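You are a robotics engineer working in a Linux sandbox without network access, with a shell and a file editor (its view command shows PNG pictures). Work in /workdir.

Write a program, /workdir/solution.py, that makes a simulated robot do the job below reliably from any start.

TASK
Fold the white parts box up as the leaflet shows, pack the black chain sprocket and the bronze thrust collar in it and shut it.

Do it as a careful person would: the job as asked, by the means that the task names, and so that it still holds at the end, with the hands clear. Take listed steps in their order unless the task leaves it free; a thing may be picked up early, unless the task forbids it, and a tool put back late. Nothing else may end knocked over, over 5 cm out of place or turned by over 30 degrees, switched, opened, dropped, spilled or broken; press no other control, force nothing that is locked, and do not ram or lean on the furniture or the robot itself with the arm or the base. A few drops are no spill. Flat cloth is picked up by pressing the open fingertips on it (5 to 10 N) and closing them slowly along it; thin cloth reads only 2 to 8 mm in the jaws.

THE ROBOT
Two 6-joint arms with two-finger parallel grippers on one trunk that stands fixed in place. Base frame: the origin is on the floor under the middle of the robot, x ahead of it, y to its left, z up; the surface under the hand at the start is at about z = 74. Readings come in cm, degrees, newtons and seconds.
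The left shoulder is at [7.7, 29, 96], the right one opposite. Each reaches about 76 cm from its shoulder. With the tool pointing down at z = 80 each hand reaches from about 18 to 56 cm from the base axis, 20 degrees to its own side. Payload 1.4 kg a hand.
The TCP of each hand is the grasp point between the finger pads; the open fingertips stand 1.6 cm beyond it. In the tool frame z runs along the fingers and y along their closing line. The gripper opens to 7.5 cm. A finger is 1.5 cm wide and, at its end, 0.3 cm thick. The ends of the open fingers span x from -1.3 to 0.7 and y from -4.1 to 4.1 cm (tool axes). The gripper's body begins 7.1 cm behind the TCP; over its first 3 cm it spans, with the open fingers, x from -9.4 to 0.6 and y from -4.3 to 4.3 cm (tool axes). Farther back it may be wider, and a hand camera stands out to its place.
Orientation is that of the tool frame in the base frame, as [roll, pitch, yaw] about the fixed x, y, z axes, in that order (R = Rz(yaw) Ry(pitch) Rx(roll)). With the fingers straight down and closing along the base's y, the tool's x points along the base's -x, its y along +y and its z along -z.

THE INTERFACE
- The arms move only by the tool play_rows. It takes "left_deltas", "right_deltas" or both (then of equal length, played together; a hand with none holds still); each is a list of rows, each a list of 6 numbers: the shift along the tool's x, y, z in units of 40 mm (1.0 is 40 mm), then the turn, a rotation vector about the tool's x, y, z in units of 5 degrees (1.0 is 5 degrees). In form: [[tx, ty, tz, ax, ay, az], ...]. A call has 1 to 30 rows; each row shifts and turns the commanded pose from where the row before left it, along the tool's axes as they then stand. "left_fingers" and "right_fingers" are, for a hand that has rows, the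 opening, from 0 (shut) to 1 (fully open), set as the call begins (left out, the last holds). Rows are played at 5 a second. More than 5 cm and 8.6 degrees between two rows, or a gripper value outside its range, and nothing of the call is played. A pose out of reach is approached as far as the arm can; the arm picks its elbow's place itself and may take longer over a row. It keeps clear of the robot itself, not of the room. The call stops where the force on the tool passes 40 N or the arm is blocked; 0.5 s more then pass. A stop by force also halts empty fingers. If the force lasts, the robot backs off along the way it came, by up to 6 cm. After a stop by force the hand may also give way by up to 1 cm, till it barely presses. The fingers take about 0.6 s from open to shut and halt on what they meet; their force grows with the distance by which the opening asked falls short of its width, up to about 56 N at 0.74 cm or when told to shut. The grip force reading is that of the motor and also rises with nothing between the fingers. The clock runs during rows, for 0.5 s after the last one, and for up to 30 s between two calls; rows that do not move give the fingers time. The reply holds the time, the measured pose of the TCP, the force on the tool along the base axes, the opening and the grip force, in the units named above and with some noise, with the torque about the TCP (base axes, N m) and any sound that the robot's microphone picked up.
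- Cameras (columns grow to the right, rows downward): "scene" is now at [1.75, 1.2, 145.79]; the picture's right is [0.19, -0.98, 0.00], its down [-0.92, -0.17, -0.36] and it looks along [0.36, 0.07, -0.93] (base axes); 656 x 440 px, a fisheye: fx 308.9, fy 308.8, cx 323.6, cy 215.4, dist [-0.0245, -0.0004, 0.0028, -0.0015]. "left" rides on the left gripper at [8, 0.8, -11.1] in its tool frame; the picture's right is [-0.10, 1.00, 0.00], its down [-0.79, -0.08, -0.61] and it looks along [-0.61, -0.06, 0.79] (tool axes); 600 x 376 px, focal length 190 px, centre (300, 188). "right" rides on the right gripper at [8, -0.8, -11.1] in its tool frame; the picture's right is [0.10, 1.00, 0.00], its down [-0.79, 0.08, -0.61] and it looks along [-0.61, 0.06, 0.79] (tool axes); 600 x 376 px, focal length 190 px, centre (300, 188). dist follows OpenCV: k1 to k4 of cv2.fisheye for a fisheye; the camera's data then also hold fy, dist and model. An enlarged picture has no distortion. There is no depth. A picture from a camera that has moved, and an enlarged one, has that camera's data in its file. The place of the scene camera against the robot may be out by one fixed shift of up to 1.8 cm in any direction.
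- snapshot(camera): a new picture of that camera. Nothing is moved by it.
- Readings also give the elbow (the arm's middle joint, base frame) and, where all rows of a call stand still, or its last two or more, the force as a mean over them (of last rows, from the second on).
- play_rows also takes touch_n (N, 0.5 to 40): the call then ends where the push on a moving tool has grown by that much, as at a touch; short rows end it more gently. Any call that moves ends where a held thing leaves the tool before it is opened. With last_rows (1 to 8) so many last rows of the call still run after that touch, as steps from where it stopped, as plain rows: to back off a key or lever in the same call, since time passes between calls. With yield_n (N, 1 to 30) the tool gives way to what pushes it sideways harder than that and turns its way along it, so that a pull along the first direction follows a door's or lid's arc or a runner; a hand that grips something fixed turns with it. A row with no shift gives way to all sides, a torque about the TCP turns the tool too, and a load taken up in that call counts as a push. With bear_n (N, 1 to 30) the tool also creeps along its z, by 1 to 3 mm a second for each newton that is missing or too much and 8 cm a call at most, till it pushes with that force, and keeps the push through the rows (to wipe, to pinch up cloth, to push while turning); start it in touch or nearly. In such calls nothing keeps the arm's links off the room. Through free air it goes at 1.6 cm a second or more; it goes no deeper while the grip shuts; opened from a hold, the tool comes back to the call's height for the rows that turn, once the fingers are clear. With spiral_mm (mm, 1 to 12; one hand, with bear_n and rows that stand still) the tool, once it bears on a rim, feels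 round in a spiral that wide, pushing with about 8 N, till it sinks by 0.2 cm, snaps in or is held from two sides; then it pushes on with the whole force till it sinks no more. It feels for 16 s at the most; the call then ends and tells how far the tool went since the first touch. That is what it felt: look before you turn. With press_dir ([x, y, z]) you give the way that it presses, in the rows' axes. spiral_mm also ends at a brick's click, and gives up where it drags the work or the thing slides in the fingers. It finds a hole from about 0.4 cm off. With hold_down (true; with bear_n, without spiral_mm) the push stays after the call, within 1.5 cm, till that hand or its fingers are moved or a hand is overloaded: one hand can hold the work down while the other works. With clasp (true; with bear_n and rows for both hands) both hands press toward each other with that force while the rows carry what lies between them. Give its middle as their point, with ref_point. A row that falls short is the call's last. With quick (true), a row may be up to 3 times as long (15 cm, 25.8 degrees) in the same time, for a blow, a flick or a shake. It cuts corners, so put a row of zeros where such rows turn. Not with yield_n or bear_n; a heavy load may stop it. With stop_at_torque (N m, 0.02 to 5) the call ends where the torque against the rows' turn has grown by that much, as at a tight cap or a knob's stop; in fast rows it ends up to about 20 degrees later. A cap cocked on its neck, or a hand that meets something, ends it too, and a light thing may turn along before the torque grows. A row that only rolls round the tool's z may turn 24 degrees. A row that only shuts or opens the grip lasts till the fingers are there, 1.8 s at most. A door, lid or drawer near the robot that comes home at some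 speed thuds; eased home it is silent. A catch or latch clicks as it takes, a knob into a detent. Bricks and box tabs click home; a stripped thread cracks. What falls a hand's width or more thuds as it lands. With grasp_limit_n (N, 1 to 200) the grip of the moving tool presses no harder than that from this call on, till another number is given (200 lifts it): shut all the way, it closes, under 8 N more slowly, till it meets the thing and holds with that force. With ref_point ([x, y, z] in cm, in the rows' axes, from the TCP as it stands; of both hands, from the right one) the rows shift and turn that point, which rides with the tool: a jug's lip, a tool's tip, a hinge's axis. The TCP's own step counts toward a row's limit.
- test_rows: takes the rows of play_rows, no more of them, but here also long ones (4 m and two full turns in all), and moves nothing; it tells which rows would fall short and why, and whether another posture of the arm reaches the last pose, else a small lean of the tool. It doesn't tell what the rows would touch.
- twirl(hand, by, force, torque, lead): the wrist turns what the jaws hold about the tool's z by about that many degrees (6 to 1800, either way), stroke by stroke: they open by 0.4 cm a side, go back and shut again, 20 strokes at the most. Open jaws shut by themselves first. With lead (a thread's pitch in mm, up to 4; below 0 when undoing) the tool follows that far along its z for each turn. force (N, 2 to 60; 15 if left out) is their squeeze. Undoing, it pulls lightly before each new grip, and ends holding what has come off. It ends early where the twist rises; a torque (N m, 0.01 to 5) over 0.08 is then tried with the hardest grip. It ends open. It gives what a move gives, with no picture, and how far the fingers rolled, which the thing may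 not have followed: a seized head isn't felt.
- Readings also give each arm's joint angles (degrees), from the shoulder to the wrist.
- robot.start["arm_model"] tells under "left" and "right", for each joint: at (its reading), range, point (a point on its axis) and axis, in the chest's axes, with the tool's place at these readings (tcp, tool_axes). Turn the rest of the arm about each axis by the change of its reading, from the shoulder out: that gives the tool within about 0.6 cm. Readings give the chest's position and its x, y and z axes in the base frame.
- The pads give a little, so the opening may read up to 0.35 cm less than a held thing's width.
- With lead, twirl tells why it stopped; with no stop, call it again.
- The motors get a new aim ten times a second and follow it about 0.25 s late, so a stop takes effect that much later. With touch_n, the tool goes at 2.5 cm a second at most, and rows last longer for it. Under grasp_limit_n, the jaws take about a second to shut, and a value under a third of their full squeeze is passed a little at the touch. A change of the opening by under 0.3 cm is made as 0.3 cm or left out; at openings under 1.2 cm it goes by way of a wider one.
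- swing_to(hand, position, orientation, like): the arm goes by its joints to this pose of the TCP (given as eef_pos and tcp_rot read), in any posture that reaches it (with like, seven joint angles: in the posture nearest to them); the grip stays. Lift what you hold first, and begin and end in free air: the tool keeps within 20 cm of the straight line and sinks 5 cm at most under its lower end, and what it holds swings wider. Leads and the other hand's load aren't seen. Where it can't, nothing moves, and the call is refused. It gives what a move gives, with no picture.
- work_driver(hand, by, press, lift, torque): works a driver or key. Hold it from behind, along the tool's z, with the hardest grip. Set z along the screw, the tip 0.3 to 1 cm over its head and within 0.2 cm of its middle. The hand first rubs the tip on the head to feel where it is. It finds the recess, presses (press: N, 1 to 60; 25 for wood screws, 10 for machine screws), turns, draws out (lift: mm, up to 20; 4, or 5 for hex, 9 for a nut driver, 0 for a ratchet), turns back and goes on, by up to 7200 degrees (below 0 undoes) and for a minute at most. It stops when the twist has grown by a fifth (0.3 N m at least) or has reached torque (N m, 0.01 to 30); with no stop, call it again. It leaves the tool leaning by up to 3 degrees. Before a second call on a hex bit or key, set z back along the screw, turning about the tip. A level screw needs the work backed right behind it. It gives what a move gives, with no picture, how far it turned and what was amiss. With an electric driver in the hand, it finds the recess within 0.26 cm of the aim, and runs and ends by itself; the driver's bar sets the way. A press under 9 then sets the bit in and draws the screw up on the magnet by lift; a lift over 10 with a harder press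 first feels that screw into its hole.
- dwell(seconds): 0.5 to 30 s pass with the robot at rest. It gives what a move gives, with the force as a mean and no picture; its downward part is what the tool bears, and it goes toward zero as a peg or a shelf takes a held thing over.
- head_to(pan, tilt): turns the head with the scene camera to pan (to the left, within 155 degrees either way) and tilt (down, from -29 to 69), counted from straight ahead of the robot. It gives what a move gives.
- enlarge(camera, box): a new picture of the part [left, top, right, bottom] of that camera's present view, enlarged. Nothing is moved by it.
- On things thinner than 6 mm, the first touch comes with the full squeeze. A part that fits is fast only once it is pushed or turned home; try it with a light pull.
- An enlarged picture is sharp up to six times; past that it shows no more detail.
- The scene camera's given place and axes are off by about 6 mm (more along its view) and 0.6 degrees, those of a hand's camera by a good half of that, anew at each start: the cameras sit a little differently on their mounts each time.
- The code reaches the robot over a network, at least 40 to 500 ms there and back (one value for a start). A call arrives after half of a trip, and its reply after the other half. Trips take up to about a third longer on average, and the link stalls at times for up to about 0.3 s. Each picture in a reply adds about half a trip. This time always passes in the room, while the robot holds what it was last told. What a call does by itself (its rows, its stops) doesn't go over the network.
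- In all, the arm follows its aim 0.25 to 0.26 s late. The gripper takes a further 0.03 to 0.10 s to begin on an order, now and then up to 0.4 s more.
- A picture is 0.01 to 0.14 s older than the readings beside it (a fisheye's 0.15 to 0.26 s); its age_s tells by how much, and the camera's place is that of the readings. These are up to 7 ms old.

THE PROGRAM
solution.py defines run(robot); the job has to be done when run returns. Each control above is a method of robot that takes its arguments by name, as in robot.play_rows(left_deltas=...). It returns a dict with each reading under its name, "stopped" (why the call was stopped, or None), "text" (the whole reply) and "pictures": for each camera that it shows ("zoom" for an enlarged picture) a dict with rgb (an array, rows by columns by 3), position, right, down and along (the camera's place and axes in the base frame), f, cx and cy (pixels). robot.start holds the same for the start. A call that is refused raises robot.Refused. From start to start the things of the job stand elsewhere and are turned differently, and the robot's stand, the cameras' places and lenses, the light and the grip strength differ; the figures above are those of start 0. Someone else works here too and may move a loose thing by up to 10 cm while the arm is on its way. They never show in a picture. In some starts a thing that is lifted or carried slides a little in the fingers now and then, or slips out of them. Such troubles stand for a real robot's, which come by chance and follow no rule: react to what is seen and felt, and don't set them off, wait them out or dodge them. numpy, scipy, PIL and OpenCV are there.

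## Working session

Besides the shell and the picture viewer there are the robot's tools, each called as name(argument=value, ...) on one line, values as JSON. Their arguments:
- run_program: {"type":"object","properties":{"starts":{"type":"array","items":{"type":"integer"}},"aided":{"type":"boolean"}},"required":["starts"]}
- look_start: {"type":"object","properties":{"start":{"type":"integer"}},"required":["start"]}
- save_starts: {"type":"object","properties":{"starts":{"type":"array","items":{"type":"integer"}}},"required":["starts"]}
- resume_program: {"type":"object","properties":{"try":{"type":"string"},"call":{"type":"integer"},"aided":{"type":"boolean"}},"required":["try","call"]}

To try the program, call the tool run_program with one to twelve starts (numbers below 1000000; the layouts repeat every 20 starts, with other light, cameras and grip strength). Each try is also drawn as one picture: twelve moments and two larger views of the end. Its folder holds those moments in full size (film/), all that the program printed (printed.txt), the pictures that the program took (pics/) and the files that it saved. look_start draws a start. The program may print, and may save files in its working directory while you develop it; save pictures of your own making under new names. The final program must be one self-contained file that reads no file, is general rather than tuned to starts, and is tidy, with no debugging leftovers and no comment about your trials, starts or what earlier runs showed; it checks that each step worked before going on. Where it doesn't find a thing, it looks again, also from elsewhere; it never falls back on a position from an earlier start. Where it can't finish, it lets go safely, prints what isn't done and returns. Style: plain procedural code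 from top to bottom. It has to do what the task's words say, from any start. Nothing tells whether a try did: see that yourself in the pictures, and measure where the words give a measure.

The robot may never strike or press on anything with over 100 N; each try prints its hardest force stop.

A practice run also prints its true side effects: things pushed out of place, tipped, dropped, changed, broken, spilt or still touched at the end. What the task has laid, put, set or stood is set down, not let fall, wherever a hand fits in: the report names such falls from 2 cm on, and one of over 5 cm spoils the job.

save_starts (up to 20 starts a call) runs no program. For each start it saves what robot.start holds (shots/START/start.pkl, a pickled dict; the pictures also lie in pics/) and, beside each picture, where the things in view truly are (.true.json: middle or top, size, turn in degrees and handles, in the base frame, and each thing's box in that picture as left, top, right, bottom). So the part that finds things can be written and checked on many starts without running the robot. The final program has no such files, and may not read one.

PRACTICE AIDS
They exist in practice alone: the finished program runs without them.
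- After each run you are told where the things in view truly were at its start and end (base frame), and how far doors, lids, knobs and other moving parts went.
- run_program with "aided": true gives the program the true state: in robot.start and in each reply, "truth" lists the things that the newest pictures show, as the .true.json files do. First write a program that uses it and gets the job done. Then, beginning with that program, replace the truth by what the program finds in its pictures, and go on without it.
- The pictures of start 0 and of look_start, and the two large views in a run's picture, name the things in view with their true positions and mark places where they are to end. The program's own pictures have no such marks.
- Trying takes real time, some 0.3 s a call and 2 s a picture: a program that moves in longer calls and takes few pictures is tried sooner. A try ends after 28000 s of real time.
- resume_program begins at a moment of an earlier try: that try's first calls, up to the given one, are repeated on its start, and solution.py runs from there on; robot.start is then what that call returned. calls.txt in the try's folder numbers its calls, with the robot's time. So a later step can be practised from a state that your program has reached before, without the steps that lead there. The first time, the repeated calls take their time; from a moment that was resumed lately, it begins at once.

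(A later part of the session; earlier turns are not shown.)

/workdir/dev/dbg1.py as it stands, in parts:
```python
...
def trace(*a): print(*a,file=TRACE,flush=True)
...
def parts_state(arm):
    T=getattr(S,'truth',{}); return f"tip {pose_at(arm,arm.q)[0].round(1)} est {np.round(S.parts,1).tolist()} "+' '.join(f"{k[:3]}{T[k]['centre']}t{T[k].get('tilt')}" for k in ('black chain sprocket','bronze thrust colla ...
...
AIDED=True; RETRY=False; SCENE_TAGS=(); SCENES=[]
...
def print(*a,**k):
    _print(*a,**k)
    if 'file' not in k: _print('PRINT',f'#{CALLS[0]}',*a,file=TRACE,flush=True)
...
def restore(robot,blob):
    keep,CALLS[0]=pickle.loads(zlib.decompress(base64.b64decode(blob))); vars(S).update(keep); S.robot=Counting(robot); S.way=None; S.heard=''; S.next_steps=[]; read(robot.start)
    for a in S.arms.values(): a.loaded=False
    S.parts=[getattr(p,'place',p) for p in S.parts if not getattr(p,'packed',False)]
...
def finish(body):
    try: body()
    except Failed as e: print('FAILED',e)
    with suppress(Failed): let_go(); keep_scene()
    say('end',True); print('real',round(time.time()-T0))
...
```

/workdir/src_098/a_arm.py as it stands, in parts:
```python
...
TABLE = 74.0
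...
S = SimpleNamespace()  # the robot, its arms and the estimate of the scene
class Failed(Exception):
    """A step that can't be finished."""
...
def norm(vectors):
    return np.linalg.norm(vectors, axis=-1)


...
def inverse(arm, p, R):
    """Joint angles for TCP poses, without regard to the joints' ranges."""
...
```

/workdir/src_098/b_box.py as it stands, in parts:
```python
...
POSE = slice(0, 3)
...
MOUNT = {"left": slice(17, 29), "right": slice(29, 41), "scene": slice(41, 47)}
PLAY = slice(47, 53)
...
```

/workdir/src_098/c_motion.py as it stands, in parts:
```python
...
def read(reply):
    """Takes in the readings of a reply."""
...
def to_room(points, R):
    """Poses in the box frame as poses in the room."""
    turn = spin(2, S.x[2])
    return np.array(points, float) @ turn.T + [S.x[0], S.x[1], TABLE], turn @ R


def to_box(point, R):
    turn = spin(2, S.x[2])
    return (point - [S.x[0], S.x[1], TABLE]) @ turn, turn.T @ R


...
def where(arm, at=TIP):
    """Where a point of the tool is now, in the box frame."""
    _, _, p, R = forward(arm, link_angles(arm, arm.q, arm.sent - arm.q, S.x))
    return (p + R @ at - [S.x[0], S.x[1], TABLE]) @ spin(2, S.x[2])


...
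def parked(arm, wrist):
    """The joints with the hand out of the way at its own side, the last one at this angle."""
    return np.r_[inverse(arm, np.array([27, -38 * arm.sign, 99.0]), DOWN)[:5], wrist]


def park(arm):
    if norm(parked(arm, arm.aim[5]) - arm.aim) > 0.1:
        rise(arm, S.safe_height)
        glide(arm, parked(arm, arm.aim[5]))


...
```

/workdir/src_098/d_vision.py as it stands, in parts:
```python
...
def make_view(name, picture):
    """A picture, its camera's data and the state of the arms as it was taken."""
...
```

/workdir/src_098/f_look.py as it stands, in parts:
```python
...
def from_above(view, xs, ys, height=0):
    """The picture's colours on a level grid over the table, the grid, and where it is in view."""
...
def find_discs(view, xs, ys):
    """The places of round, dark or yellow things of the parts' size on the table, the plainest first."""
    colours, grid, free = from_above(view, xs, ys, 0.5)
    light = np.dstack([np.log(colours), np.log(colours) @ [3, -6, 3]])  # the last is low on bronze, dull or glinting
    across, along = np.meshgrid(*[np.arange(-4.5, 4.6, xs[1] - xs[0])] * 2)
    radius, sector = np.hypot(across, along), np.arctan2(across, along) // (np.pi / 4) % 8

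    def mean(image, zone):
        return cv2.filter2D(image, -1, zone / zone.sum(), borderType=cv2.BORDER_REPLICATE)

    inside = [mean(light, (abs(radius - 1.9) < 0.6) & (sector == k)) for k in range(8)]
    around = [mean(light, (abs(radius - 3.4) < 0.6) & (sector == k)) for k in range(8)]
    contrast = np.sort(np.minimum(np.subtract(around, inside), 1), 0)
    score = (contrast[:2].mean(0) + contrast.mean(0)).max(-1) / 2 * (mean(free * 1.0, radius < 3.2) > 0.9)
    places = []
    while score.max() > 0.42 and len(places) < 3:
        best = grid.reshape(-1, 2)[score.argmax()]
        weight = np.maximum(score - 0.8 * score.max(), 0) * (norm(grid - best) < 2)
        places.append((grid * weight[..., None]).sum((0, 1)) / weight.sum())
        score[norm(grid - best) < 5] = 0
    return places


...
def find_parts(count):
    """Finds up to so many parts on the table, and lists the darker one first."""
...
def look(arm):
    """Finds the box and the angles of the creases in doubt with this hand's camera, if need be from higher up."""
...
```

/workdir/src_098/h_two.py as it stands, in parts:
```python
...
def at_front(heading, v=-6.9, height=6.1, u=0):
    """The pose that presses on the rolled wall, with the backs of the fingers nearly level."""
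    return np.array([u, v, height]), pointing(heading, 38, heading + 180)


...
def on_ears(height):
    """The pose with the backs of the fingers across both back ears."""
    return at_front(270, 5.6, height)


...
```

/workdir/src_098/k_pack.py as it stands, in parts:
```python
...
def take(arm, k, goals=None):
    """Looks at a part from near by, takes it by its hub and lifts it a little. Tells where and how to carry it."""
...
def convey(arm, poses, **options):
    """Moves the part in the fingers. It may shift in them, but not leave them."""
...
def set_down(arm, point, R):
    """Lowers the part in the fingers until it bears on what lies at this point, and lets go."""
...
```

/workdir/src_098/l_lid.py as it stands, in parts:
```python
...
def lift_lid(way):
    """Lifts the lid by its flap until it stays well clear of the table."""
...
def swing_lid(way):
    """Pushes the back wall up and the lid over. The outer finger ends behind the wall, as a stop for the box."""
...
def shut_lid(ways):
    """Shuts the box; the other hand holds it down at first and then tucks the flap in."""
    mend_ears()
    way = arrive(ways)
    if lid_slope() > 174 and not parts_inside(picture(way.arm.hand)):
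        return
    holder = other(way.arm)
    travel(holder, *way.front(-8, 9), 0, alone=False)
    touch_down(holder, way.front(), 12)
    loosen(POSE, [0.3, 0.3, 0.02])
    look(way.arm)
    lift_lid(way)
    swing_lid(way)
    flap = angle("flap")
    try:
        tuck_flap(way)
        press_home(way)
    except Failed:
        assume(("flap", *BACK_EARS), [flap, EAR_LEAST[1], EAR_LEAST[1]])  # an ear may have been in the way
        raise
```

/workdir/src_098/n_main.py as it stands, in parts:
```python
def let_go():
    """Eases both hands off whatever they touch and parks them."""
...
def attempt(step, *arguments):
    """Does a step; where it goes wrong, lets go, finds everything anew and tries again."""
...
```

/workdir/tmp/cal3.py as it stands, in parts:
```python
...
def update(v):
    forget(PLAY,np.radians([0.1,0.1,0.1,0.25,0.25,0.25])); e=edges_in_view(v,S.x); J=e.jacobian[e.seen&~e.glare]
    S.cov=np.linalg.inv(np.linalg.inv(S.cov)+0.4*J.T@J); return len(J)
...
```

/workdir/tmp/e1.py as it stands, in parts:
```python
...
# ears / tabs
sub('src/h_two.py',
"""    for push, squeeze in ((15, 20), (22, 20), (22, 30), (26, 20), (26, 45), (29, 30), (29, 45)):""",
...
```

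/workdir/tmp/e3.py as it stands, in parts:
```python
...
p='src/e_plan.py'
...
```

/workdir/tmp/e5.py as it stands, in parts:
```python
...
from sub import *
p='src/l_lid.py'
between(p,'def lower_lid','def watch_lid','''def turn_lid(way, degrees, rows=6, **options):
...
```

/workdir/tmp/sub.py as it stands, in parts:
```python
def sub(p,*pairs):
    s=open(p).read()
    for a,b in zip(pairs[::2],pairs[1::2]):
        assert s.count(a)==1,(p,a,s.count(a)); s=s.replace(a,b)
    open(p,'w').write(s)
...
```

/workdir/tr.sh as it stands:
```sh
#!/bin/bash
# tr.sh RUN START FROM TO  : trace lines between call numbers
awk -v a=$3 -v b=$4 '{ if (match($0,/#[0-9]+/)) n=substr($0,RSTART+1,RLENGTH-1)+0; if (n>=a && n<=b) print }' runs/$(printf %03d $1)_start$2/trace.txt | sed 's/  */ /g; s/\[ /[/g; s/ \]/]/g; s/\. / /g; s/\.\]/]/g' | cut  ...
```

```bash
cd /workdir; cat > tmp/stat5.py <<'E'
import re,sys,glob
def g(l,k):
    m=re.search(r'(?<![\w+-])'+re.escape(k)+r'=(-?\d+)',l); return m.group(1) if m else '.'
def d(l): return re.sub(r'\s+',' ',re.search(r' d (\[.*?\])',l).group(1))
for run in sys.argv[1:]:
  for f in sorted(glob.glob(f'runs/{run}_start*/trace.txt')):
    L=open(f).read().split('\n'); out=f.split('/')[1][:12].ljust(13)
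    ck=[l for l in L if 'CHECKPOINT 7 ' in l]
    if ck: out+=f"s {g(ck[0],'s-')},{g(ck[0],'s+')} e {g(ck[0],'e-+')},{g(ck[0],'e++')} "
    h=[l for l in L if ' hold_sides:' in l]
    if h: out+=f"| held {g(h[2],'s-')},{g(h[2],'s+')} d{d(h[2])} "
    out+=f"| snaps {sum(' snap_tabs:8' in l for l in L)//2} "
    h=[l for l in L if ' lift_lid:12' in l]
    if h: out+=f"| lift {g(h[0],'back')},{g(h[0],'lid')} t{h[0].split(',')[-1]} x{len(h)} "
    i=[k for k,l in enumerate(L) if ' touch_down:3' in l and ' -6.9  6.1]' in l and abs(float(re.search(r'\[\s*(-?[\d.]+)',l).group(1)))<2]
    if i: out+=f"hold d{d(L[i[0]])} "
    h=[l for l in L if ' swing_lid:11' in l]
    if h: out+=f"after d{d(h[0])} lid {g(h[0],'lid')}"
    print(out)
E
python3 tmp/stat5.py 095 098 093 092 091 090 089 088 087 2>&1 | cut -c1-170; ./tr.sh 98 109 344 356 190
```

```text
095_start51  s 78,79 e 87,88 | held 90,90 d[-0.3 0.3 -0.2] | snaps 5 | lift 40,13 t6 x1 hold d[-0.3 -0.2 -0.6] after d[ 0.2 -0.5 -0.6] lid 54
095_start52  s 76,78 e 88,88 | held 92,88 d[-0.3 0. -0.1] | snaps 6 | lift .,13 t0 x1 hold d[-0.6 -0.5 -0.4] after d[-0.3 -0.6 -0.6] lid 63
095_start53  s 76,79 e 88,88 | held 92,87 d[-0.5 0.2 -0.2] | snaps 4 | lift .,12 t0 x1 hold d[-0.4 -0.2 -0. ] after d[-0.4 -0.7 -0.5] lid 61
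095_start54  s 76,79 e 88,88 | held 90,89 d[-0.3 -0.4 -0.2] | snaps 2 | lift .,12 t0 x1 hold d[-0.4 -0.2 -0.3] after d[-0.3 -0.4 -0.5] lid 59
095_start55  s 78,78 e 88,88 | held 90,86 d[-0.3 -0. -0.2] | snaps 4 | lift .,12 t0 x1 hold d[-0.4 0.1 0. ] after d[-0.4 0.3 -0.1] lid 54
095_start56  s 78,79 e 88,89 | held 91,87 d[-0.4 -0.6 -0.1] | snaps 3 | lift .,12 t0 x1 hold d[-0.4 0.1 -0. ] after d[-0.3 -0.2 -0.2] lid 57
095_start65  s 78,80 e 88,82 | held 90,88 d[ 0. -0.4 -0.2] | snaps 3 | lift .,41 t2 x1 hold d[-0.4 0.3 -0. ] after d[-0.3 0.3 -0.5] lid 11
095_start71  s 76,80 e 87,86 | held 88,88 d[-0.4 0.2 -0.1] | snaps 4 | lift .,11 t4 x1 hold d[-0.8 -0.2 -0.7] after d[-0.4 -0.4 -0.5] lid 50
098_start100 s 79,76 e 88,86 | held 92,86 d[-0.2 0. 0.1] | snaps 5 | lift .,13 t0 x1 hold d[-0.5 0.1 0.1] after d[-0.3 -0.1 -0.4] lid 58
098_start101 s 75,81 e 88,86 | held 89,88 d[-0.2 0.2 -0.2] | snaps 5 | lift .,16 t0 x1 hold d[-0.4 -0.5 -0.3] after d[-0.1 -0.6 -0.9] lid 61
098_start103 s 76,77 e 89,86 | held 89,84 d[-0.5 -0.4 -0.1] | snaps 2 | lift .,12 t0 x1 hold d[-0.1 0.2 0.1] after d[-0.1 0.2 -0.5] lid 59
098_start106 s 76,79 e 88,88 | held 88,86 d[-0.3 0.1 -0.2] | snaps 3 | lift 47,13 t0 x1 hold d[-0.3 -0.2 -0.2] after d[-0.6 -0.4 -0.6] lid 55
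098_start107 s 79,78 e 88,86 | held 92,84 d[-0.5 0.3 0. ] | snaps 4 | lift .,12 t0 x1 hold d[-0.3 0.2 0.1] after d[-0.3 -0.1 -0.1] lid 57
098_start108 s 79,80 e 89,89 | held 92,80 d[-1.4 -0.2 -0.1] | snaps 5 | lift .,12 t0 x1 hold d[-0.2 -0.3 -0.3] after d[-0.1 -0.2 -0.2] lid 56
098_start109 s 78,75 e 88,88 | held 92,75 d[-0.6 -0. -0.1] | snaps 7 | lift .,12 t0 x1 hold d[-0.3 -0.4 -0.1] after d[-0.4 -0.4 -0.3] lid 61
098_start39  s 78,80 e 88,88 | held 91,88 d[-0.1 -0.1 -0.2] | snaps 5 | lift 48,12 t0 x1 hold d[-0. -0.3 0. ] after d[-0.1 -0.2 -0.4] lid 58
098_start57  s 77,78 e 88,89 | held 88,87 d[-0.3 -0.2 -0.2] | snaps 1 | lift .,13 t0 x1 hold d[-0.7 -0.3 -0.3] after d[-0.9 -0.5 -0.7] lid 61
098_start59  s 77,76 e 88,87 | held 92,85 d[-0.4 -0.2 -0.1] | snaps 5 | lift .,13 t0 x1 hold d[-0.3 -0.3 -0. ] after d[ 0. -0.6 -0.6] lid 60
098_start62  s 75,76 e 88,87 | held 91,85 d[-0.4 -0.1 0. ] | snaps 4 | lift 29,28 t3 x1 hold d[-0.4 -0.2 -0.1] after d[-0.4 -2.1 -2.1] lid 52
098_start64  s 76,78 e 88,88 | held 90,88 d[-0.2 -0.5 -0. ] | snaps 2 | lift .,13 t0 x1 hold d[-0.2 0.1 0.1] after d[ 0.2 -0.3 -0.7] lid 61
093_start49  | held 87,83 d[-0.5 0.1 -0. ] | snaps 2 
092_start49  | snaps 0 
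091_start49  | held 84,81 d[-0.5 0. 0. ] | snaps 3 
090_start49  | snaps 0 
089_start49  | snaps 0 
088_start49  | snaps 0 
087_start40  s 79,80 e 86,86 | held 88,86 d[-0.1 0.2 -0. ] | snaps 2 | lift .,13 t0 x1 hold d[-0.1 -0.3 -0.1] after d[ 0.1 -0.3 -0.4] lid 59
087_start41  s 75,78 e 86,87 | held 86,85 d[-0.3 -0.4 -0.1] | snaps 2 | lift .,15 t0 x1 hold d[-0.3 0.1 0. ] after d[-0.3 -0.4 -0.5] lid 60
087_start42  s 78,78 e 85,86 | held 89,85 d[-0.3 0.2 0. ] | snaps 2 | lift .,14 t0 x1 hold d[-0.4 -0.1 0.1] after d[-0.3 -0. -0.3] lid 59
087_start43  s 76,78 e 86,86 | held 87,84 d[-0.4 0.1 -0.1] | snaps 2 
087_start44  s 77,79 e 86,84 | held 89,86 d[-0.2 -0.1 -0. ] | snaps 1 | lift 44,16 t0 x1 hold d[ 0. -0.4 -0.2] after d[ 0.1 -0.6 -0.8] lid 61
087_start45  s 80,80 e 85,86 | held 89,87 d[-0. -0.1 -0.1] | snaps 1 | lift .,13 t0 x1 hold d[-0.2 0.2 0.2] after d[-0.1 -0. -0.3] lid 58
087_start46  s 75,77 e 86,83 | held 87,85 d[-0.2 -0.2 -0.2] | snaps 2 | lift 48,12 t0 x1 hold d[-0.4 -0.2 -0.3] after d[-0.1 -0.6 -0.7] lid 60
087_start47  s 76,79 e 86,84 | held 87,87 d[-0.3 -0.2 -0.1] | snaps 5 | lift .,12 t0 x1 hold d[ 0.3 -0. 0.2] after d[-0.2 -0.4 -0.5] lid 61
087_start48  s 79,78 e 86,86 | held 89,84 d[-0.7 -0.1 -0.1] | snaps 3 | lift .,12 t0 x1 hold d[-0.1 -0.5 -0.4] after d[ 0. -0.8 -0.5] lid 52
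087_start49  s 75,75 e 86,86 | held 84,81 d[-0.4 0.1 -0. ] | snaps 45 
087_start50  s 78,80 e 85,84 | held 89,87 d[-0.3 0.2 -0.2] | snaps 2 | lift 38,25 t1 x1 hold d[-0.5 0. -0.1] after d[-0.3 -0.1 -0.2] lid 58
087_start58  s 78,78 e 84,86 | held 86,87 d[ 0.3 0. -0.3] | snaps 2 | lift .,12 t0 x1 hold d[ 0. -0.2 0.1] after d[ 0.1 0.1 -0.3] lid 60
#344 travel:6 l [-7.2 27.1 23.3] d [0 0.4 0.6] F [1 2 -0] op 4.00 g 0 inner=20 s-=78 e--=86 e-+=88 s+=75 e+-=84 e++=88 B[38.4, 5.8, 74.2],-4,0
#345 travel:9 l [-0 5.6 9.5] d [-0.3 -0.1 -0.5] F [1 0 2] op 7.50 g 0 inner=20 s-=78 e--=86 e-+=88 s+=75 e+-=84 e++=88 B[38.4, 5.8, 74.2],-4,0
 look 43 #346 l ok=True 154/0.94 dpose [-2.1 0.1] -0.1 {} 0.1s inner=20 s-=78 e--=86 e-+=88 s+=75 e+-=84 e++=88 B[38.4, 5.8, 74.2],-4,0
#347 touch_down:2 l [-0 5.6 7.3] d [-0.1 -0.2 -0.3] F [0 -0 2] op 7.50 g 0 inner=20 s-=78 e--=86 e-+=88 s+=75 e+-=84 e++=88 B[38.4, 5.8, 74.2],-4,0
#348 touch_down:3 l [-0 5.6 6.3] d [-0.5 -0.2 -0.1] F [-1 2 9] op 7.46 g 0 inner=20 s-=78 e--=86 e-+=89 s+=77 e+-=84 e++=88 B[38.5, 5.8, 74.1],-4,0
#349 hold_sides:7 l [-0 5.6 5.9] d [-0.6 -0.3 -0.1] F [0 1 15] op 6.50 g 0 inner=20 s-=83 e--=86 e-+=90 s+=79 e+-=84 e++=89 B[38.5, 5.8, 74.1],-4,0
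#350 hold_sides:7 l [-0 5.6 5.6] d [-0.6 -0.2 -0.1] F [0 2 16] op 5.49 g 0 inner=20 s-=89 e--=86 e-+=88 s+=82 e+-=84 e++=88 B[38.5, 5.8, 74.1],-4,0
#351 hold_sides:7 l [-0 5.6 5.2] d [-0.6 -0 -0.1] F [-0 2 17] op 4.56 g 0 inner=20 s-=92 e--=86 e-+=87 s+=75 e+-=84 e++=87 B[38.5, 5.8, 74.1],-4,0
#352 raise_front:5 r [-0 -22.5 5.5] d [-0 -0.3 -0.2] F [0 0 3] op 0.00 g 36 inner=20 s-=92 e--=86 e-+=87 s+=75 e+-=84 e++=87 B[38.5, 5.8, 74.1],-4,0
#353 raise_front:6 r [-0 -18.5 0.5] d [0.3 -0.1 0.2] F [-3 -1 2] op 0.00 g 36 inner=20 s-=92 e--=86 e-+=87 s+=75 e+-=84 e++=87 B[38.4, 5.8, 74.1],-4,0
#354 raise_front:8 r [-5.6 -9.1 9.8] d [0.1 -0.6 -0.3] F [1 -3 -2] op 0.00 g 35 front=64 top=8 inner=32 back=4 s-=92 e--=89 e-+=93 s+=75 e+-=84 e++=87 B[38.1, 5.8, 74.6],-5,3
#355 raise_front:10 r [-5.6 -10 9] d [0 -0.5 -0.3] F [-0 -1 3] op 2.49 g 0 front=67 top=6 inner=30 back=3 s-=92 e--=89 e-+=93 s+=75 e+-=84 e++=87 B[38.1, 5.8, 74.6],-5,3
#356 raise_front:10 r [-5.6 -11 8.2] d [0 -0.4 -0.3] F [-0 -0 4] op 4.98 g 0 front=68 top=6 inner=29 back=3 s-=92 e--=89 e-+=93 s+=75 e+-=84 e++=87 B[38.1, 5.8, 74.5],-5,3
```

```bash
cd /workdir; cat > tmp/stat6.py <<'E'
import re,sys,glob,numpy as np
def F(l): return np.array(re.search(r' F \[(.*?)\]',l).group(1).split(),float)
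def D(l): return np.array(re.search(r' d \[(.*?)\]',l).group(1).split(),float)
def A(l): return np.array(re.search(r' [lr] \[(.*?)\]',l).group(1).split(),float)
rows=[]
for run in sys.argv[1:]:
  for f in sorted(glob.glob(f'runs/{run}_start*/trace.txt')):
    L=[l for l in open(f).read().split('\n') if l.startswith(('#','==','  look'))]
    for i,l in enumerate(L):
        if ' pin:5' in l and (' pick_up:' in L[i+1] or ' prise:' in L[i+1]):
            j=i+1; seq=[]
            while not L[j].startswith('==') and j<len(L)-1 and not L[j].startswith('  look'): seq.append(L[j]); j+=1
            kind=seq[0].split()[1].split(':')[0]; st=[k for k,s in enumerate(seq) if 'STOP' in s]
            a=A(l); where='in' if a[1]<-12 else 'flap' if a[1]>26 else ('s' if abs(a[1])<3 else 'w')+'-+'[int(a[0]>0)]
            rows.append((kind,where,F(l)[2],max(np.linalg.norm(F(s)) for s in seq),st[0] if st else -1,f.split('/')[1]))
            if st: print(f.split('/')[1],kind,where,'pinF',F(l),'d',D(l),'stop at',st[0],[F(s).tolist() for s in seq[:st[0]]])
for kind in ('pick_up','prise'):
    for w in ('in','s-','s+','w-','w+','flap'):
        r=[x for x in rows if x[0]==kind and x[1]==w]
        if r: print(kind,w,len(r),'pinF',np.percentile([x[2] for x in r],[10,50,90]),'maxF',np.percentile([x[3] for x in r],[10,50,90]).round(),'stops',sum(x[4]>=0 for x in r))
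E
python3 tmp/stat6.py 095 098 087
```

```text
095_start51 prise s+ pinF [ 3. -1. 14.] d [-0.5 -0.3 -0.2] stop at 2 [[8.0, 0.0, 18.0], [7.0, -1.0, 20.0]]
095_start51 prise w+ pinF [ 2.  1. 13.] d [-0.2  0.  -0.2] stop at 6 [[5.0, 0.0, 17.0], [7.0, 0.0, 20.0], [6.0, 0.0, 18.0], [6.0, 1.0, 14.0], [0.0, -1.0, 23.0], [-2.0, -1.0, 19.0]]
095_start52 pick_up s- pinF [ 2. -2. 12.] d [-0.6 -0.1  0.4] stop at 0 []
095_start52 pick_up w- pinF [-3. -0. 16.] d [-0.4  0.6  0.2] stop at 0 []
095_start55 pick_up s+ pinF [-1. -1. 18.] d [-0.1  0.1  0.1] stop at 0 []
095_start71 pick_up s- pinF [ 2.  1. 13.] d [-0.5  0.1  0.5] stop at 0 []
098_start101 pick_up s- pinF [-3.  0. 13.] d [-0.2  0.5  0.3] stop at 0 []
098_start103 pick_up s- pinF [ 2.  1. 15.] d [-0.2  0.2  0.5] stop at 0 []
098_start103 prise s- pinF [-3.  0. 14.] d [-0.2  0.2  0.2] stop at 6 [[-4.0, 1.0, 26.0], [-5.0, 1.0, 19.0], [-5.0, 2.0, 17.0], [-5.0, 1.0, 14.0], [-5.0, 1.0, 12.0], [-2.0, -1.0, 14.0]]
098_start107 prise s+ pinF [-2.  2. 14.] d [-0.6 -0.1 -0. ] stop at 3 [[5.0, -2.0, 19.0], [4.0, 0.0, 19.0], [6.0, -0.0, 19.0]]
098_start109 pick_up s+ pinF [ 1.  0. 17.] d [-0.1  0.2 -0.3] stop at 0 []
098_start39 prise s+ pinF [ 1.  0. 16.] d [-0.2  0.2 -0.1] stop at 2 [[4.0, 1.0, 19.0], [3.0, 1.0, 21.0]]
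098_start39 prise s+ pinF [-2. -1. 15.] d [-0.4  0.2 -0.1] stop at 2 [[3.0, 1.0, 19.0], [3.0, 1.0, 21.0]]
098_start39 pick_up s- pinF [-0. -0. 14.] d [-0.1  0.2  0.2] stop at 0 []
098_start64 pick_up s+ pinF [ 1. -1. 21.] d [-0.2 -0.1 -0. ] stop at 0 []
098_start64 prise s+ pinF [ 3. -1. 16.] d [-0.2  0.1 -0. ] stop at 2 [[5.0, 0.0, 19.0], [5.0, -0.0, 20.0]]
087_start43 pick_up s+ pinF [-1.  1. 17.] d [-0.3  0.1 -0.1] stop at 0 []
087_start43 pick_up s- pinF [ 2.  1. 16.] d [ 0.1 -0.1  0.5] stop at 0 []
087_start43 prise s- pinF [-1.  1. 16.] d [-0.2  0.   0.3] stop at 6 [[-5.0, -3.0, 25.0], [-5.0, -4.0, 20.0], [-4.0, -1.0, 15.0], [-5.0, -4.0, 16.0], [-5.0, -3.0, 16.0], [-2.0, -2.0, 17.0]]
087_start44 pick_up flap pinF [ 1. -1. 15.] d [-0.   0.1  0.2] stop at 0 []
087_start45 prise s+ pinF [-1. -0. 16.] d [-0.1  0.   0.2] stop at 2 [[4.0, 1.0, 20.0], [2.0, -0.0, 23.0]]
087_start46 pick_up s+ pinF [-4.  3. 16.] d [-0.   0.1 -0.2] stop at 0 []
087_start46 pick_up s- pinF [ 1.  2. 14.] d [-0.7  0.1  0.2] stop at 0 []
087_start47 pick_up w- pinF [ 0.  1. 18.] d [-0.2 -0.4  0.4] stop at 0 []
pick_up in 32 pinF [16. 18. 19.] maxF [19. 23. 24.] stops 0
pick_up s- 48 pinF [13.  15.  17.3] maxF [12. 22. 25.] stops 7
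pick_up s+ 46 pinF [11. 18. 20.] maxF [10. 23. 24.] stops 5
pick_up w- 35 pinF [11. 14. 17.] maxF [20. 23. 26.] stops 2
pick_up w+ 31 pinF [17. 19. 21.] maxF [22. 25. 27.] stops 0
pick_up flap 33 pinF [12.2 15.  17. ] maxF [18. 20. 22.] stops 1
prise s- 63 pinF [13. 15. 16.] maxF [21. 24. 26.] stops 2
prise s+ 68 pinF [14. 15. 16.] maxF [20. 22. 23.] stops 6
prise w- 62 pinF [ 9.1 13.  15. ] maxF [22. 24. 27.] stops 0
prise w+ 62 pinF [12. 14. 16.] maxF [21. 22. 24.] stops 1
prise flap 56 pinF [11. 13. 15.] maxF [21. 23. 26.] stops 0
```

```bash
cd /workdir; export OMP_NUM_THREADS=1; cat tmp/sub.py; python3 - <<'E'
import sys; sys.path.insert(0,'tmp')
from sub import sub
sub('src/h_two.py','''    """The pose with the backs of the fingers across both back ears."""
    return at_front(270, 5.6, height)''','''    """The pose with the backs of the fingers across both back ears. Pressing draws the hand towards the robot."""
    return at_front(270, 5.6, height, 0.35 * np.cos(S.x[2]))''')
sub('src/l_lid.py','''    look(way.arm)
    lift_lid(way)
    swing_lid(way)
''','''    look(way.arm)
    held_at = where(holder)
    lift_lid(way)
    if where(holder)[2] < held_at[2] - 1:
        raise Failed("the holding hand has slipped off the front wall")
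    swing_lid(way)
''')
E
grep -n "^room\|^parts" runs/095_start71/trace.txt; grep -h "^room" runs/098_*/trace.txt | cut -c1-40; (python3 ck.py 95:71:0; cat <<'E'
RETRY=True; AIDED=False
def put_at(k,spot):
    arm=S.arms['right']; spot=np.array(spot,float)
    goal,start,end=take(arm,k,[spot])
    low=TABLE+2.7
    convey(arm,[to_box(np.r_[S.parts[k],low],start),to_box(np.r_[goal,low],end)],speed=12)
    set_down(arm,*to_box(np.r_[goal,TABLE],end)); S.parts[k]=goal
    print('put',k,goal,'lean',np.degrees(np.arccos(-start[2,2])).round(),np.degrees(np.arccos(-end[2,2])).round(),parts_state(arm))
def run(robot):
    def body():
        restore(robot,pick(robot)); print(S.parts,S.table_edge,S.table_end)
        k=int(np.argmax([p[0] for p in S.parts]))
        for spot in ((52,-32.5),(46,-34),(55,-31),(58,-27)):
            try:
                put_at(k,spot); park(S.arms['right']); find_parts(2); k=int(np.argmax([p[0] for p in S.parts]))
                print('found',S.parts); attempt(put_aside); print('aside',S.parts,parts_state(S.arms['right']))
            except Failed as e:
                print('FAILED',spot,e); let_go(); find_parts(2)
            k=int(np.argmax([p[0] for p in S.parts]))
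    finish(body)
E
) | ./b.sh
```

```text
def sub(p,*pairs):
    s=open(p).read()
    for a,b in zip(pairs[::2],pairs[1::2]):
        assert s.count(a)==1,(p,a,s.count(a)); s=s.replace(a,b)
    open(p,'w').write(s)
def between(p,a,b,new):
    s=open(p).read(); i=s.index(a); j=s.index(b,i) if b else len(s); open(p,'w').write(s[:i]+new+s[j:])
20:room 19.0 -38.5 [59.75 32.25 74.  ] 22.76355 [-0.04 -1.    0.  ] [array([36.36, -5.51]), array([ 26.85, -11.27])] [[36.8, -6.4], [27.3, -12.2]]
65:parts [array([ 50. , -25.5]), array([ 29. , -32.5])]
room 24.5 -39.0 [68.25 25.75 74.  ] 22.7
room 25.0 -49.5 [72.    7.25 74.  ] 21.0
room 19.5 -40.0 [58.5 20.5 74. ] 22.5060
room 20.0 -50.0 [57.  16.5 74. ] 22.6518
room 19.5 -39.0 [66.25 19.   74.  ] 22.7
room 19.0 -40.0 [52.25 27.75 74.  ] 22.4
room 19.0 -34.5 [63.  39.5 74. ] 22.5 [-
room 19.0 -44.25 [58.75 22.75 74.  ] 22.
room 20.0 -39.5 [60.25 20.5  74.  ] 22.6
room 20.0 -44.5 [59.25 22.25 74.  ] 22.2
room 23.5 -39.5 [67.  24.5 74. ] 22.6518
room 18.5 -29.5 [54.75 37.75 74.  ] 18.2call 70 runs/095_start71/ck_0.pkl
```

resume_program(try="095_start71", call=70, aided=true)

```text
start 71: the program ran to its end; ended at 151 s after 24 calls; force stops 0; side effects: none; picture: runs/099_start71/film.png
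truly, at the start (base frame, cm): white parts box middle [28.4, 18.3, 74.1], turned -17.0 degrees; black chain sprocket middle [36.8, -6.4, 74.8], turned 119.0 degrees; white parts box inside top [28.4, 18.4, 74.3], turned -17.0 degrees; bronze thrust collar middle [27.3, -12.2, 74.8], turned -147.0 degrees; white parts box right back ear middle [41.4, 25.0, 74.1], turned to 0.0 degrees (shut 90.0, open 0.0); white parts box back wall middle [31.5, 28.2, 74.1], turned to -0.0 degrees (shut 90.0, open 0.0); white parts box right side middle [38.3, 15.2, 74.1], turned to -0.0 degrees (shut 90.0, open 0.0); white parts box right lid wing middle [43.4, 35.2, 74.1], turned to 0.0 degrees (shut 90.0, open 0.0); white parts box lid middle [34.5, 37.7, 74.1], turned to 0.0 degrees (shut 90.0, open 0.0); white parts box left back ear middle [21.5, 31.2, 74.1], turned to 0.0 degrees (shut 90.0, open 0.0); white parts box right front ear middle [35.2, 5.4, 74.1], turned to -0.0 degrees (shut 90.0, open 0.0); white parts box left side middle [18.4, 21.4, 74.1], turned to -0.0 degrees (shut 90.0, open 0.0); white parts box left lid wing middle [25.7, 40.8, 74.1], turned to 0.0 degrees (shut 90.0, open 0.0); white parts box front wall middle [25.3, 8.3, 74.1], turned to -0.0 degrees (shut 90.0, open 0.0); white parts box lid flap middle [37.3, 46.7, 74.1], turned to 0.0 degrees (shut 90.0, open 0.0); white parts box wall top middle [24.3, 5.4, 74.1], turned to -0.0 degrees (shut 90.0, open 0.0)
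truly, at the end (base frame, cm): white parts box middle [28.4, 18.3, 74.1], turned -17.0 degrees; black chain sprocket middle [47.9, -27.5, 74.8], turned 86.0 degrees; white parts box inside top [28.4, 18.4, 74.3], turned -17.0 degrees; bronze thrust collar middle [26.0, -33.4, 74.8], turned 167.0 degrees; white parts box left lid wing middle [25.7, 40.8, 74.1], turned to 0.0 degrees (shut 90.0, open 0.0); white parts box lid middle [34.5, 37.7, 74.1], turned to 0.0 degrees (shut 90.0, open 0.0); white parts box left back ear middle [21.5, 31.2, 74.1], turned to 0.0 degrees (shut 90.0, open 0.0); white parts box back wall middle [31.5, 28.2, 74.1], turned to -0.0 degrees (shut 90.0, open 0.0); white parts box lid flap middle [37.3, 46.7, 74.1], turned to 0.0 degrees (shut 90.0, open 0.0); white parts box right lid wing middle [43.4, 35.2, 74.1], turned to 0.0 degrees (shut 90.0, open 0.0); white parts box left side middle [18.4, 21.4, 74.1], turned to -0.0 degrees (shut 90.0, open 0.0); white parts box right back ear middle [41.4, 25.0, 74.1], turned to 0.0 degrees (shut 90.0, open 0.0); white parts box right side middle [38.3, 15.2, 74.1], turned to -0.0 degrees (shut 90.0, open 0.0); white parts box front wall middle [25.3, 8.3, 74.1], turned to -0.0 degrees (shut 90.0, open 0.0); white parts box wall top middle [24.3, 5.4, 74.1], turned to -0.0 degrees (shut 90.0, open 0.0); white parts box right front ear middle [35.2, 5.4, 74.1], turned to -0.0 degrees (shut 90.0, open 0.0)
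truly, parts that move: white parts box right back ear turns from 90 (shut) to 0 (open) degrees: 0 at the start, 0 to 0 on the way, 0 at the end; white parts box back wall turns from 90 (shut) to 0 (open) degrees: -0 at the start, -0 to -0 on the way, -0 at the end; white parts box right side turns from 90 (shut) to 0 (open) degrees: -0 at the start, -0 to -0 on the way, -0 at the end; white parts box right lid wing turns from 90 (shut) to 0 (open) degrees: 0 at the start, 0 to 0 on the way, 0 at the end; white parts box lid turns from 90 (shut) to 0 (open) degrees: 0 at the start, 0 to 0 on the way, 0 at the end; white parts box left back ear turns from 90 (shut) to 0 (open) degrees: 0 at the start, 0 to 0 on the way, 0 at the end; white parts box right front ear turns from 90 (shut) to 0 (open) degrees: -0 at the start, -0 to -0 on the way, -0 at the end; white parts box left side turns from 90 (shut) to 0 (open) degrees: -0 at the start, -0 to -0 on the way, -0 at the end
[array([ 50. , -25.5]), array([ 29. , -32.5])] 19.0 -38.5
FAILED (52, -32.5) a part is out of reach
FAILED (46, -34) a part is out of reach
FAILED (55, -31) a part is out of reach
FAILED (58, -27) a part isn't where it was
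150 #94 end  B[28.4, 18.3, 74.1],-17,0
real 116
```

```bash
cd /workdir; cut -c1-220 runs/099_start71/trace.txt | tail -22; ls runs/099_start71/pics | tail -8
```

```text
PRINT #70 [array([ 50. , -25.5]), array([ 29. , -32.5])] 19.0 -38.5
PRINT #70 FAILED (52, -32.5) a part is out of reach
#72 park:3 r [ 15.1 -53.9  23.5] d [ 0.2  0.1 -0.1] F [-4.  0. -1.] op 3.88 g 0   B[28.4, 18.3, 74.1],-17,0
== 125 #73 let_go   B[28.4, 18.3, 74.1],-17,0
PRINT #75 FAILED (46, -34) a part is out of reach
== 129 #77 let_go   B[28.4, 18.3, 74.1],-17,0
PRINT #79 FAILED (55, -31) a part is out of reach
== 133 #81 let_go   B[28.4, 18.3, 74.1],-17,0
#84 travel:9 r [ 25.2 -36.5   8. ] d [-0.1  0.4 -0.1] F [-2. -3.  0.] op 7.49 g 0   B[28.4, 18.3, 74.1],-17,0
PRINT #85 FAILED (58, -27) a part isn't where it was
#87 park:3 r [ 19.8 -49.5  23.9] d [-0.1 -0.2 -0. ] F [-1.  2. -3.] op 7.49 g 0   B[28.4, 18.3, 74.1],-17,0
== 145 #88 let_go   B[28.4, 18.3, 74.1],-17,0
== 149 #92 let_go   B[28.4, 18.3, 74.1],-17,0
== 150 #94 end  B[28.4, 18.3, 74.1],-17,0
PRINT #94 150 #94 end  B[28.4, 18.3, 74.1],-17,0
PRINT #94 real 116
103_scene.json
103_scene.png
105_right.json
105_right.png
111_scene.json
111_scene.png
115_scene.json
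115_scene.png
```

```bash
cd /workdir; python3 -c "
from PIL import Image
a=Image.open('runs/099_start71/pics/103_scene.png').convert('RGB');b=Image.open('runs/099_start71/pics/105_right.png').convert('RGB')
im=Image.new('RGB',(1256,440));im.paste(a,(0,0));im.paste(b,(656,0));im.save('tmp/v99.png')"
```

```text
(no output)
```

View /workdir/tmp/v99.png

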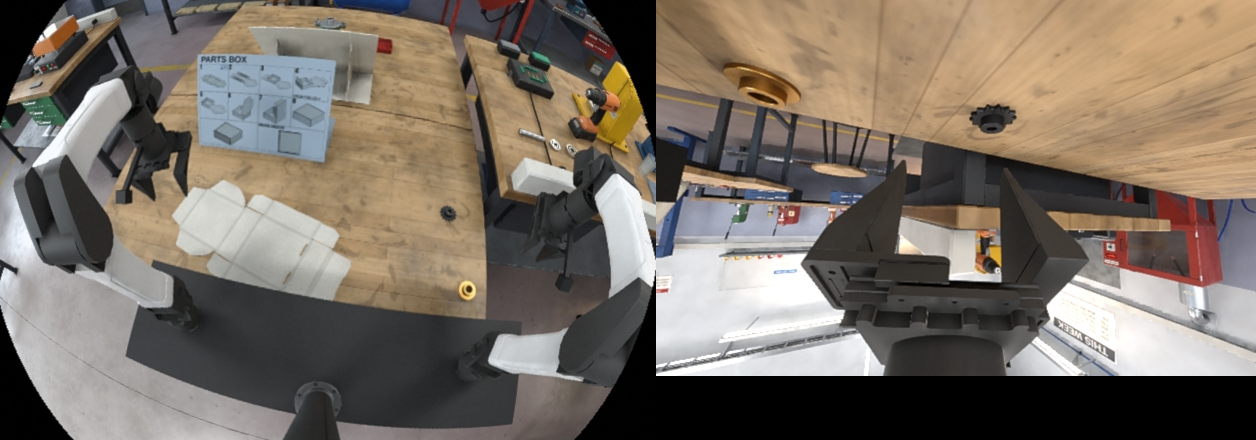

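```bash
cd /workdir; cat runs/099_start71/pics/105_right.json | tr -d '\n ' | cut -c1-600; echo; grep -n "^8[3-5]\|^ *8[3-5]" runs/099_start71/calls.txt | cut -c1-300; sed -n 1,30p dry.py | cut -c1-160; sed -n 22,32p src/k_pack.py
```

```text
{"position":[36.51,-10.95,85.07],"right":[0.9,0.4127,-0.1398],"down":[0.1809,-0.0621,0.9815],"along":[0.3964,-0.9087,-0.1306],"f":189.6,"cx":300.0,"cy":188.0,"age_s":0.037}

83:83 134.5 s snapshot
84:84 138.6 s play_rows
85:85 138.9 s snapshot
# offline dry run: usage dry.py START [steps-expression]; ideal robot, no vision
import sys,json,pickle,glob,time,traceback
src=''.join(open(f).read() for f in sorted(glob.glob('src/[a-y]_*.py'))); exec(compile(src,'SRC','exec'))
np.set_printoptions(precision=1,suppress=True,linewidth=200)
n=int(sys.argv[1]); st=pickle.load(open(f'shots/{n}/start.pkl','rb')); T={}
for c in ['scene','left','right']:
    for t in json.load(open(f'shots/{n}/pics/000_{c}.true.json'))['things']: T[t['name']]=t
LAY=[(39,14.9,6),(43.1,10.2,0),(40.1,18.2,12),(38.8,12.5,9),(31.2,20.8,-15),(38.7,28.8,0),(39.1,4.6,0),(43.4,20.4,14),(30,4,19),(32.4,17.6,30),(40.4,20.8,7),(28
S.arms={h:make_arm(st,h) for h in HANDS}; read(dict(st,stopped=None)); x,y,a=LAY[n]; start_estimate(x,y,np.radians(a)); S.safe_height=8; S.next_steps=[]
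try: R=json.load(open('tmp/room.json'))[str(n)]
except Exception: R=dict(edge=min(25,x-8),foot=[{0:65,8:48,6:51}.get(n,57),25],yaw=-90,parts=[T[k]['centre'][:2] for k in ('black chain sprocket','bronze thrust
S.table_edge=R['edge']; S.table_end=R['end']; S.leaflet=SimpleNamespace(foot=np.array([*R['foot'],TABLE]),axes=spin(2,np.radians(R['yaw']+90))@spin(1,np.radians
S.parts=[np.array(p) for p in R['parts']]
CLOCK=[0,0]; LAST=[None]
def panel_gap(c,r):
    turns,shifts=panel_frames(S.x)[:2]; out={}
    for k,nm in enumerate(NAMES):
        if abs(turns[k][2,2])>.99 and shifts[k][2]<TABLE+.5 and turns[k][2,2]>0: continue
        p=(c-shifts[k])@turns[k]; o=np.array(PANELS[nm][3]); s=np.roll(o,-1,0)-o; w=s[:,::-1]*[1,-1]/norm(s)[:,None]
        b=np.maximum((p[...,:2]@w.T-(o*w).sum(1)).max(-1),0); out[nm]=(np.hypot(b,p[...,2])-r-.15).min()
    return out
def play(arm,aims,opening=None,force=None,at=TIP,**o):
    if opening is not None: arm.opening=max(opening,.2)
    S.heard='click'
    if opening==0 and o.get('grasp_limit_n')==12: arm.opening=6.7
    Q=np.array(aims); Qt=Q+sag(arm,Q); c,r=balls(arm,Qt,arm.opening); c2,r2=balls(other(arm),other(arm).aim,other(arm).opening)
    w=[(norm(c[:,:,None]-c2)-r[:,None]-r2).min(),(room_gap(c)-r).min(),slack(arm,Q).min(),(c[:,2:,2]-r[2:]).min()-TABLE]
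    f=sys._getframe(1)
    while f.f_code.co_name in('move','glide','<listcomp>','pin','touch_down','travel','rise','park'): f=f.f_back
    mine=f.f_locals.get('way',f.f_locals.get('work')); nm=getattr(mine,'name',None)
    return turns, np.where(slack(arm, q).min(0) > 6, gaps, -9)


def grips(arm, place, goals=None):
    """The first goal that a part can be carried to, and the least leaning tool for taking it and setting it there."""
    starts, gaps = tools_at(arm, place)
    for goal in [place] if goals is None else goals:
        ends, end_gaps = tools_at(arm, goal)
        good = np.minimum(gaps, end_gaps) > np.clip(gaps.max() - 0.3, -2.5, 1.2)
        if good.any():
            return goal, starts[good.argmax()], ends[good.argmax()]
```

```bash
cd /workdir; export OMP_NUM_THREADS=1; cat > tmp/leanlook.py <<'E'
import glob,pickle,json,sys
exec(''.join(open(f).read() for f in sorted(glob.glob('src/[a-y]_*.py'))).replace('while score.max() > 0.42','S.top=(score.max(),grid.reshape(-1,2)[score.argmax()],contrast.reshape(8,-1,4)[:,score.argmax()].T.round(1))\n    while score.max() > 0.42'))
from PIL import Image
keep,_=pickle.load(open('runs/095_start71/ck_0.pkl','rb')); vars(S).update(keep)
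def load(f,hand='right'):
    P=json.load(open(f+'.json')); P['rgb']=np.array(Image.open(f+'.png').convert('RGB'))
    arm=S.arms[hand]; Rc=np.array([P[k] for k in('right','down','along')]).T
    Rt=np.array([[.1,1,0],[-.79,.08,-.61],[-.61,.06,.79]]).T; Rt=Rotation.from_matrix(Rt).as_matrix()
    R=Rotation.from_matrix(Rc@Rt.T).as_matrix(); p=np.array(P['position'])-R@[8,-.8,-11.1]
    arm.q=arm.sent=inverse(arm,p,R); arm.opening=7.5; print('lean',np.degrees(np.arccos(-R[2,2])))
    return make_view(hand,P)
v=load('runs/099_start71/pics/105_right')
c=np.array([50,-26.])
print(find_discs(v,*(c[:,None]+np.arange(-9,9,.2))),S.top)
col,_,free=from_above(v,*(c[:,None]+np.arange(-9,9,.05)),0.5); col[~free]*=.5
Image.fromarray(np.clip(col,0,255).astype(np.uint8)).save('tmp/v99.png')
E
python3 tmp/leanlook.py
```

```text
lean 45.309135082339054
[array([ 50.33344902, -25.70159277])] (np.float64(0.8873310431410883), array([ 50.4, -25.6]), array([[ 0.8,  0.8,  0.9,  1. ,  1. ,  1. ,  1. ,  1. ],
       [ 0.8,  0.8,  0.8,  0.9,  0.9,  1. ,  1. ,  1. ],
       [ 0.6,  0.6,  0.6,  0.6,  0.7,  0.7,  0.7,  0.8],
       [-0.3, -0.3, -0.3, -0.3, -0.3, -0.2, -0.2, -0.2]]))
```

View /workdir/tmp/v99.png

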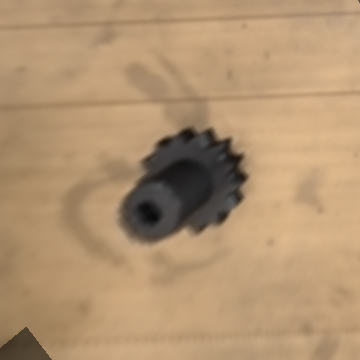

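```bash
cd /workdir; export OMP_NUM_THREADS=1; cat >> tmp/leanlook.py <<'E'
P=json.load(open('runs/099_start71/pics/103_scene.json')); P['rgb']=np.array(Image.open('runs/099_start71/pics/103_scene.png').convert('RGB'))
for a in S.arms.values(): a.q=a.sent=parked(a,0)
v=make_view('scene',P)
xs, ys = S.table_edge + np.arange(0, 60, 0.4), np.arange(S.table_end, 55, 0.4)
print(find_discs(v,xs[xs<75],ys), S.x[MOUNT['scene']], S.x[PLAY], S.x[POSE])
print(to_room([25.2,-36.5,8],np.eye(3))[0])
E
python3 tmp/leanlook.py | tail -4; grep -n "look" runs/095_start71/trace.txt | head -12 | cut -c1-120;  grep -n "take:12" runs/095_start71/trace.txt | cut -c1-220
```

```text
       [-0.3, -0.3, -0.3, -0.3, -0.3, -0.2, -0.2, -0.2]]))
[array([ 46.03961318, -27.67211626]), array([ 24.2625089 , -33.56548671])] [-0.95082829 -1.08786096  0.51583957 -0.00219548  0.00623752  0.00635161] [-6.98703521e-04  2.65269874e-04 -6.68290623e-05 -1.18332534e-03
  2.08594301e-03  1.32174669e-03] [29.05852646 19.21717315 -0.26228424]
[ 43.93270386 -22.56857617  82.        ]
1:  look 0 #4 s ok=True 233/0.75 dpose [-0.  1.] -0.8 {} 0.3s  B[28.4, 18.3, 74.1],-17,0
3:  look 1 #8 l ok=True 183/0.99 dpose [-1.2 -0.3] -0.7 {} 0.1s  B[28.4, 18.3, 74.1],-17,0
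5:  look 2 #10 l ok=True 92/0.86 dpose [-1.4 -0.4] -0.6 {} 0.1s  B[28.4, 18.3, 74.1],-17,0
7:  look 3 #12 l ok=True 146/0.98 dpose [-1.6 -0.3] -0.6 {} 0.1s  B[28.4, 18.3, 74.1],-17,0
9:  look 4 #14 l ok=True 71/0.86 dpose [-1.7 -0.3] -0.5 {} 0.1s  B[28.4, 18.3, 74.1],-17,0
12:  look 5 #17 r ok=True 223/1.00 dpose [0.6 0.7] 2.1 {} 0.5s  B[28.4, 18.3, 74.1],-17,0
14:  look 6 #19 r ok=True 67/0.91 dpose [0.7 0.9] 1.8 {} 0.1s  B[28.4, 18.3, 74.1],-17,0
16:  look 7 #21 r ok=True 212/1.00 dpose [0.6 0.9] 2.3 {} 0.1s  B[28.4, 18.3, 74.1],-17,0
18:  look 8 #23 r ok=True 53/0.82 dpose [0.7 0.9] 2.0 {} 0.1s  B[28.4, 18.3, 74.1],-17,0
69:  look 9 #73 l ok=True 58/0.94 dpose [-1.2  0.1] 0.3 {} 0.2s  B[28.4, 18.3, 74.1],-17,0
77:  look 10 #80 l ok=True 104/1.00 dpose [-1.6  0.1] 0.9 {} 0.1s  B[36.6, 20.6, 74.2],-16,0
79:  look 11 #82 l ok=True 176/1.00 dpose [-1.6  0. ] 0.7 {} 0.1s  B[36.6, 20.6, 74.2],-16,0
24:#27 take:12 r [  8.2 -29.2   5.5] d [0.  0.2 0.1] F [-3. -3.  0.] op 7.50 g 0  tip [ 29.6 -11.   79.6] est [[36.4, -5.5], [29.4, -11.2]] bla[36.8, -6.4, 74.8]t0 bro[27.3, -12.2, 74.8]t0
25:#29 take:12 r [  8.2 -29.2   2.5] d [-0.1  0.4  0.1] F [ 1. -0.  1.] op 7.50 g 0  tip [ 29.3 -10.6  76.5] est [[36.4, -5.5], [29.4, -11.1]] bla[36.8, -6.4, 74.8]t0 bro[27.3, -12.2, 74.8]t0
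44:#49 take:12 r [ 15.5 -21.2   5.5] d [0.  0.3 0.1] F [-4. -5. -1.] op 7.49 g 0  tip [38.7 -5.1 79.5] est [[38.5, -5.3], [29.0, -32.5]] bla[36.8, -6.4, 74.8]t0 bro[26.0, -33.4, 74.8]t0
45:#51 take:12 r [ 15.7 -21.    2.5] d [-0.1  0.2  0.1] F [-0. -0.  2.] op 7.49 g 0  tip [38.6 -4.8 76.5] est [[38.7, -5.1], [29.0, -32.5]] bla[36.8, -6.4, 74.8]t0 bro[26.0, -33.4, 74.8]t0
544:#511 take:12 r [ 13.2 -24.3   5.5] d [0.2 0.1 0.8] F [ 5. -0.  0.] op 7.50 g 0  tip [ 49.6 -24.9  80.3] est [[49.3, -25.2], [29.0, -32.5]] bla[47.9, -27.5, 74.8]t0 bro[26.0, -33.4, 74.8]t0
545:#513 take:12 r [ 13.  -24.2   2.5] d [0.1 0.1 0.3] F [-0.  0.  2.] op 7.50 g 0  tip [ 49.2 -24.8  76.6] est [[49.1, -25.1], [29.0, -32.5]] bla[47.9, -27.5, 74.8]t0 bro[26.0, -33.4, 74.8]t0
567:#537 take:12 r [ -8.3 -32.3   5.5] d [-0.1  0.1 -0. ] F [1. 0. 2.] op 7.49 g 0  tip [ 28.  -32.1  79.4] est [[28.1, -32.3]] bla[33.8, -1.8, 75.1]t0 bro[26.0, -33.4, 74.8]t0
568:#539 take:12 r [ -8.3 -32.2   2.5] d [-0.3  0.1  0. ] F [-0.  0.  2.] op 7.49 g 0  tip [ 27.8 -32.   76.5] est [[28.1, -32.2]] bla[33.8, -1.8, 75.1]t0 bro[26.0, -33.4, 74.8]t0
```

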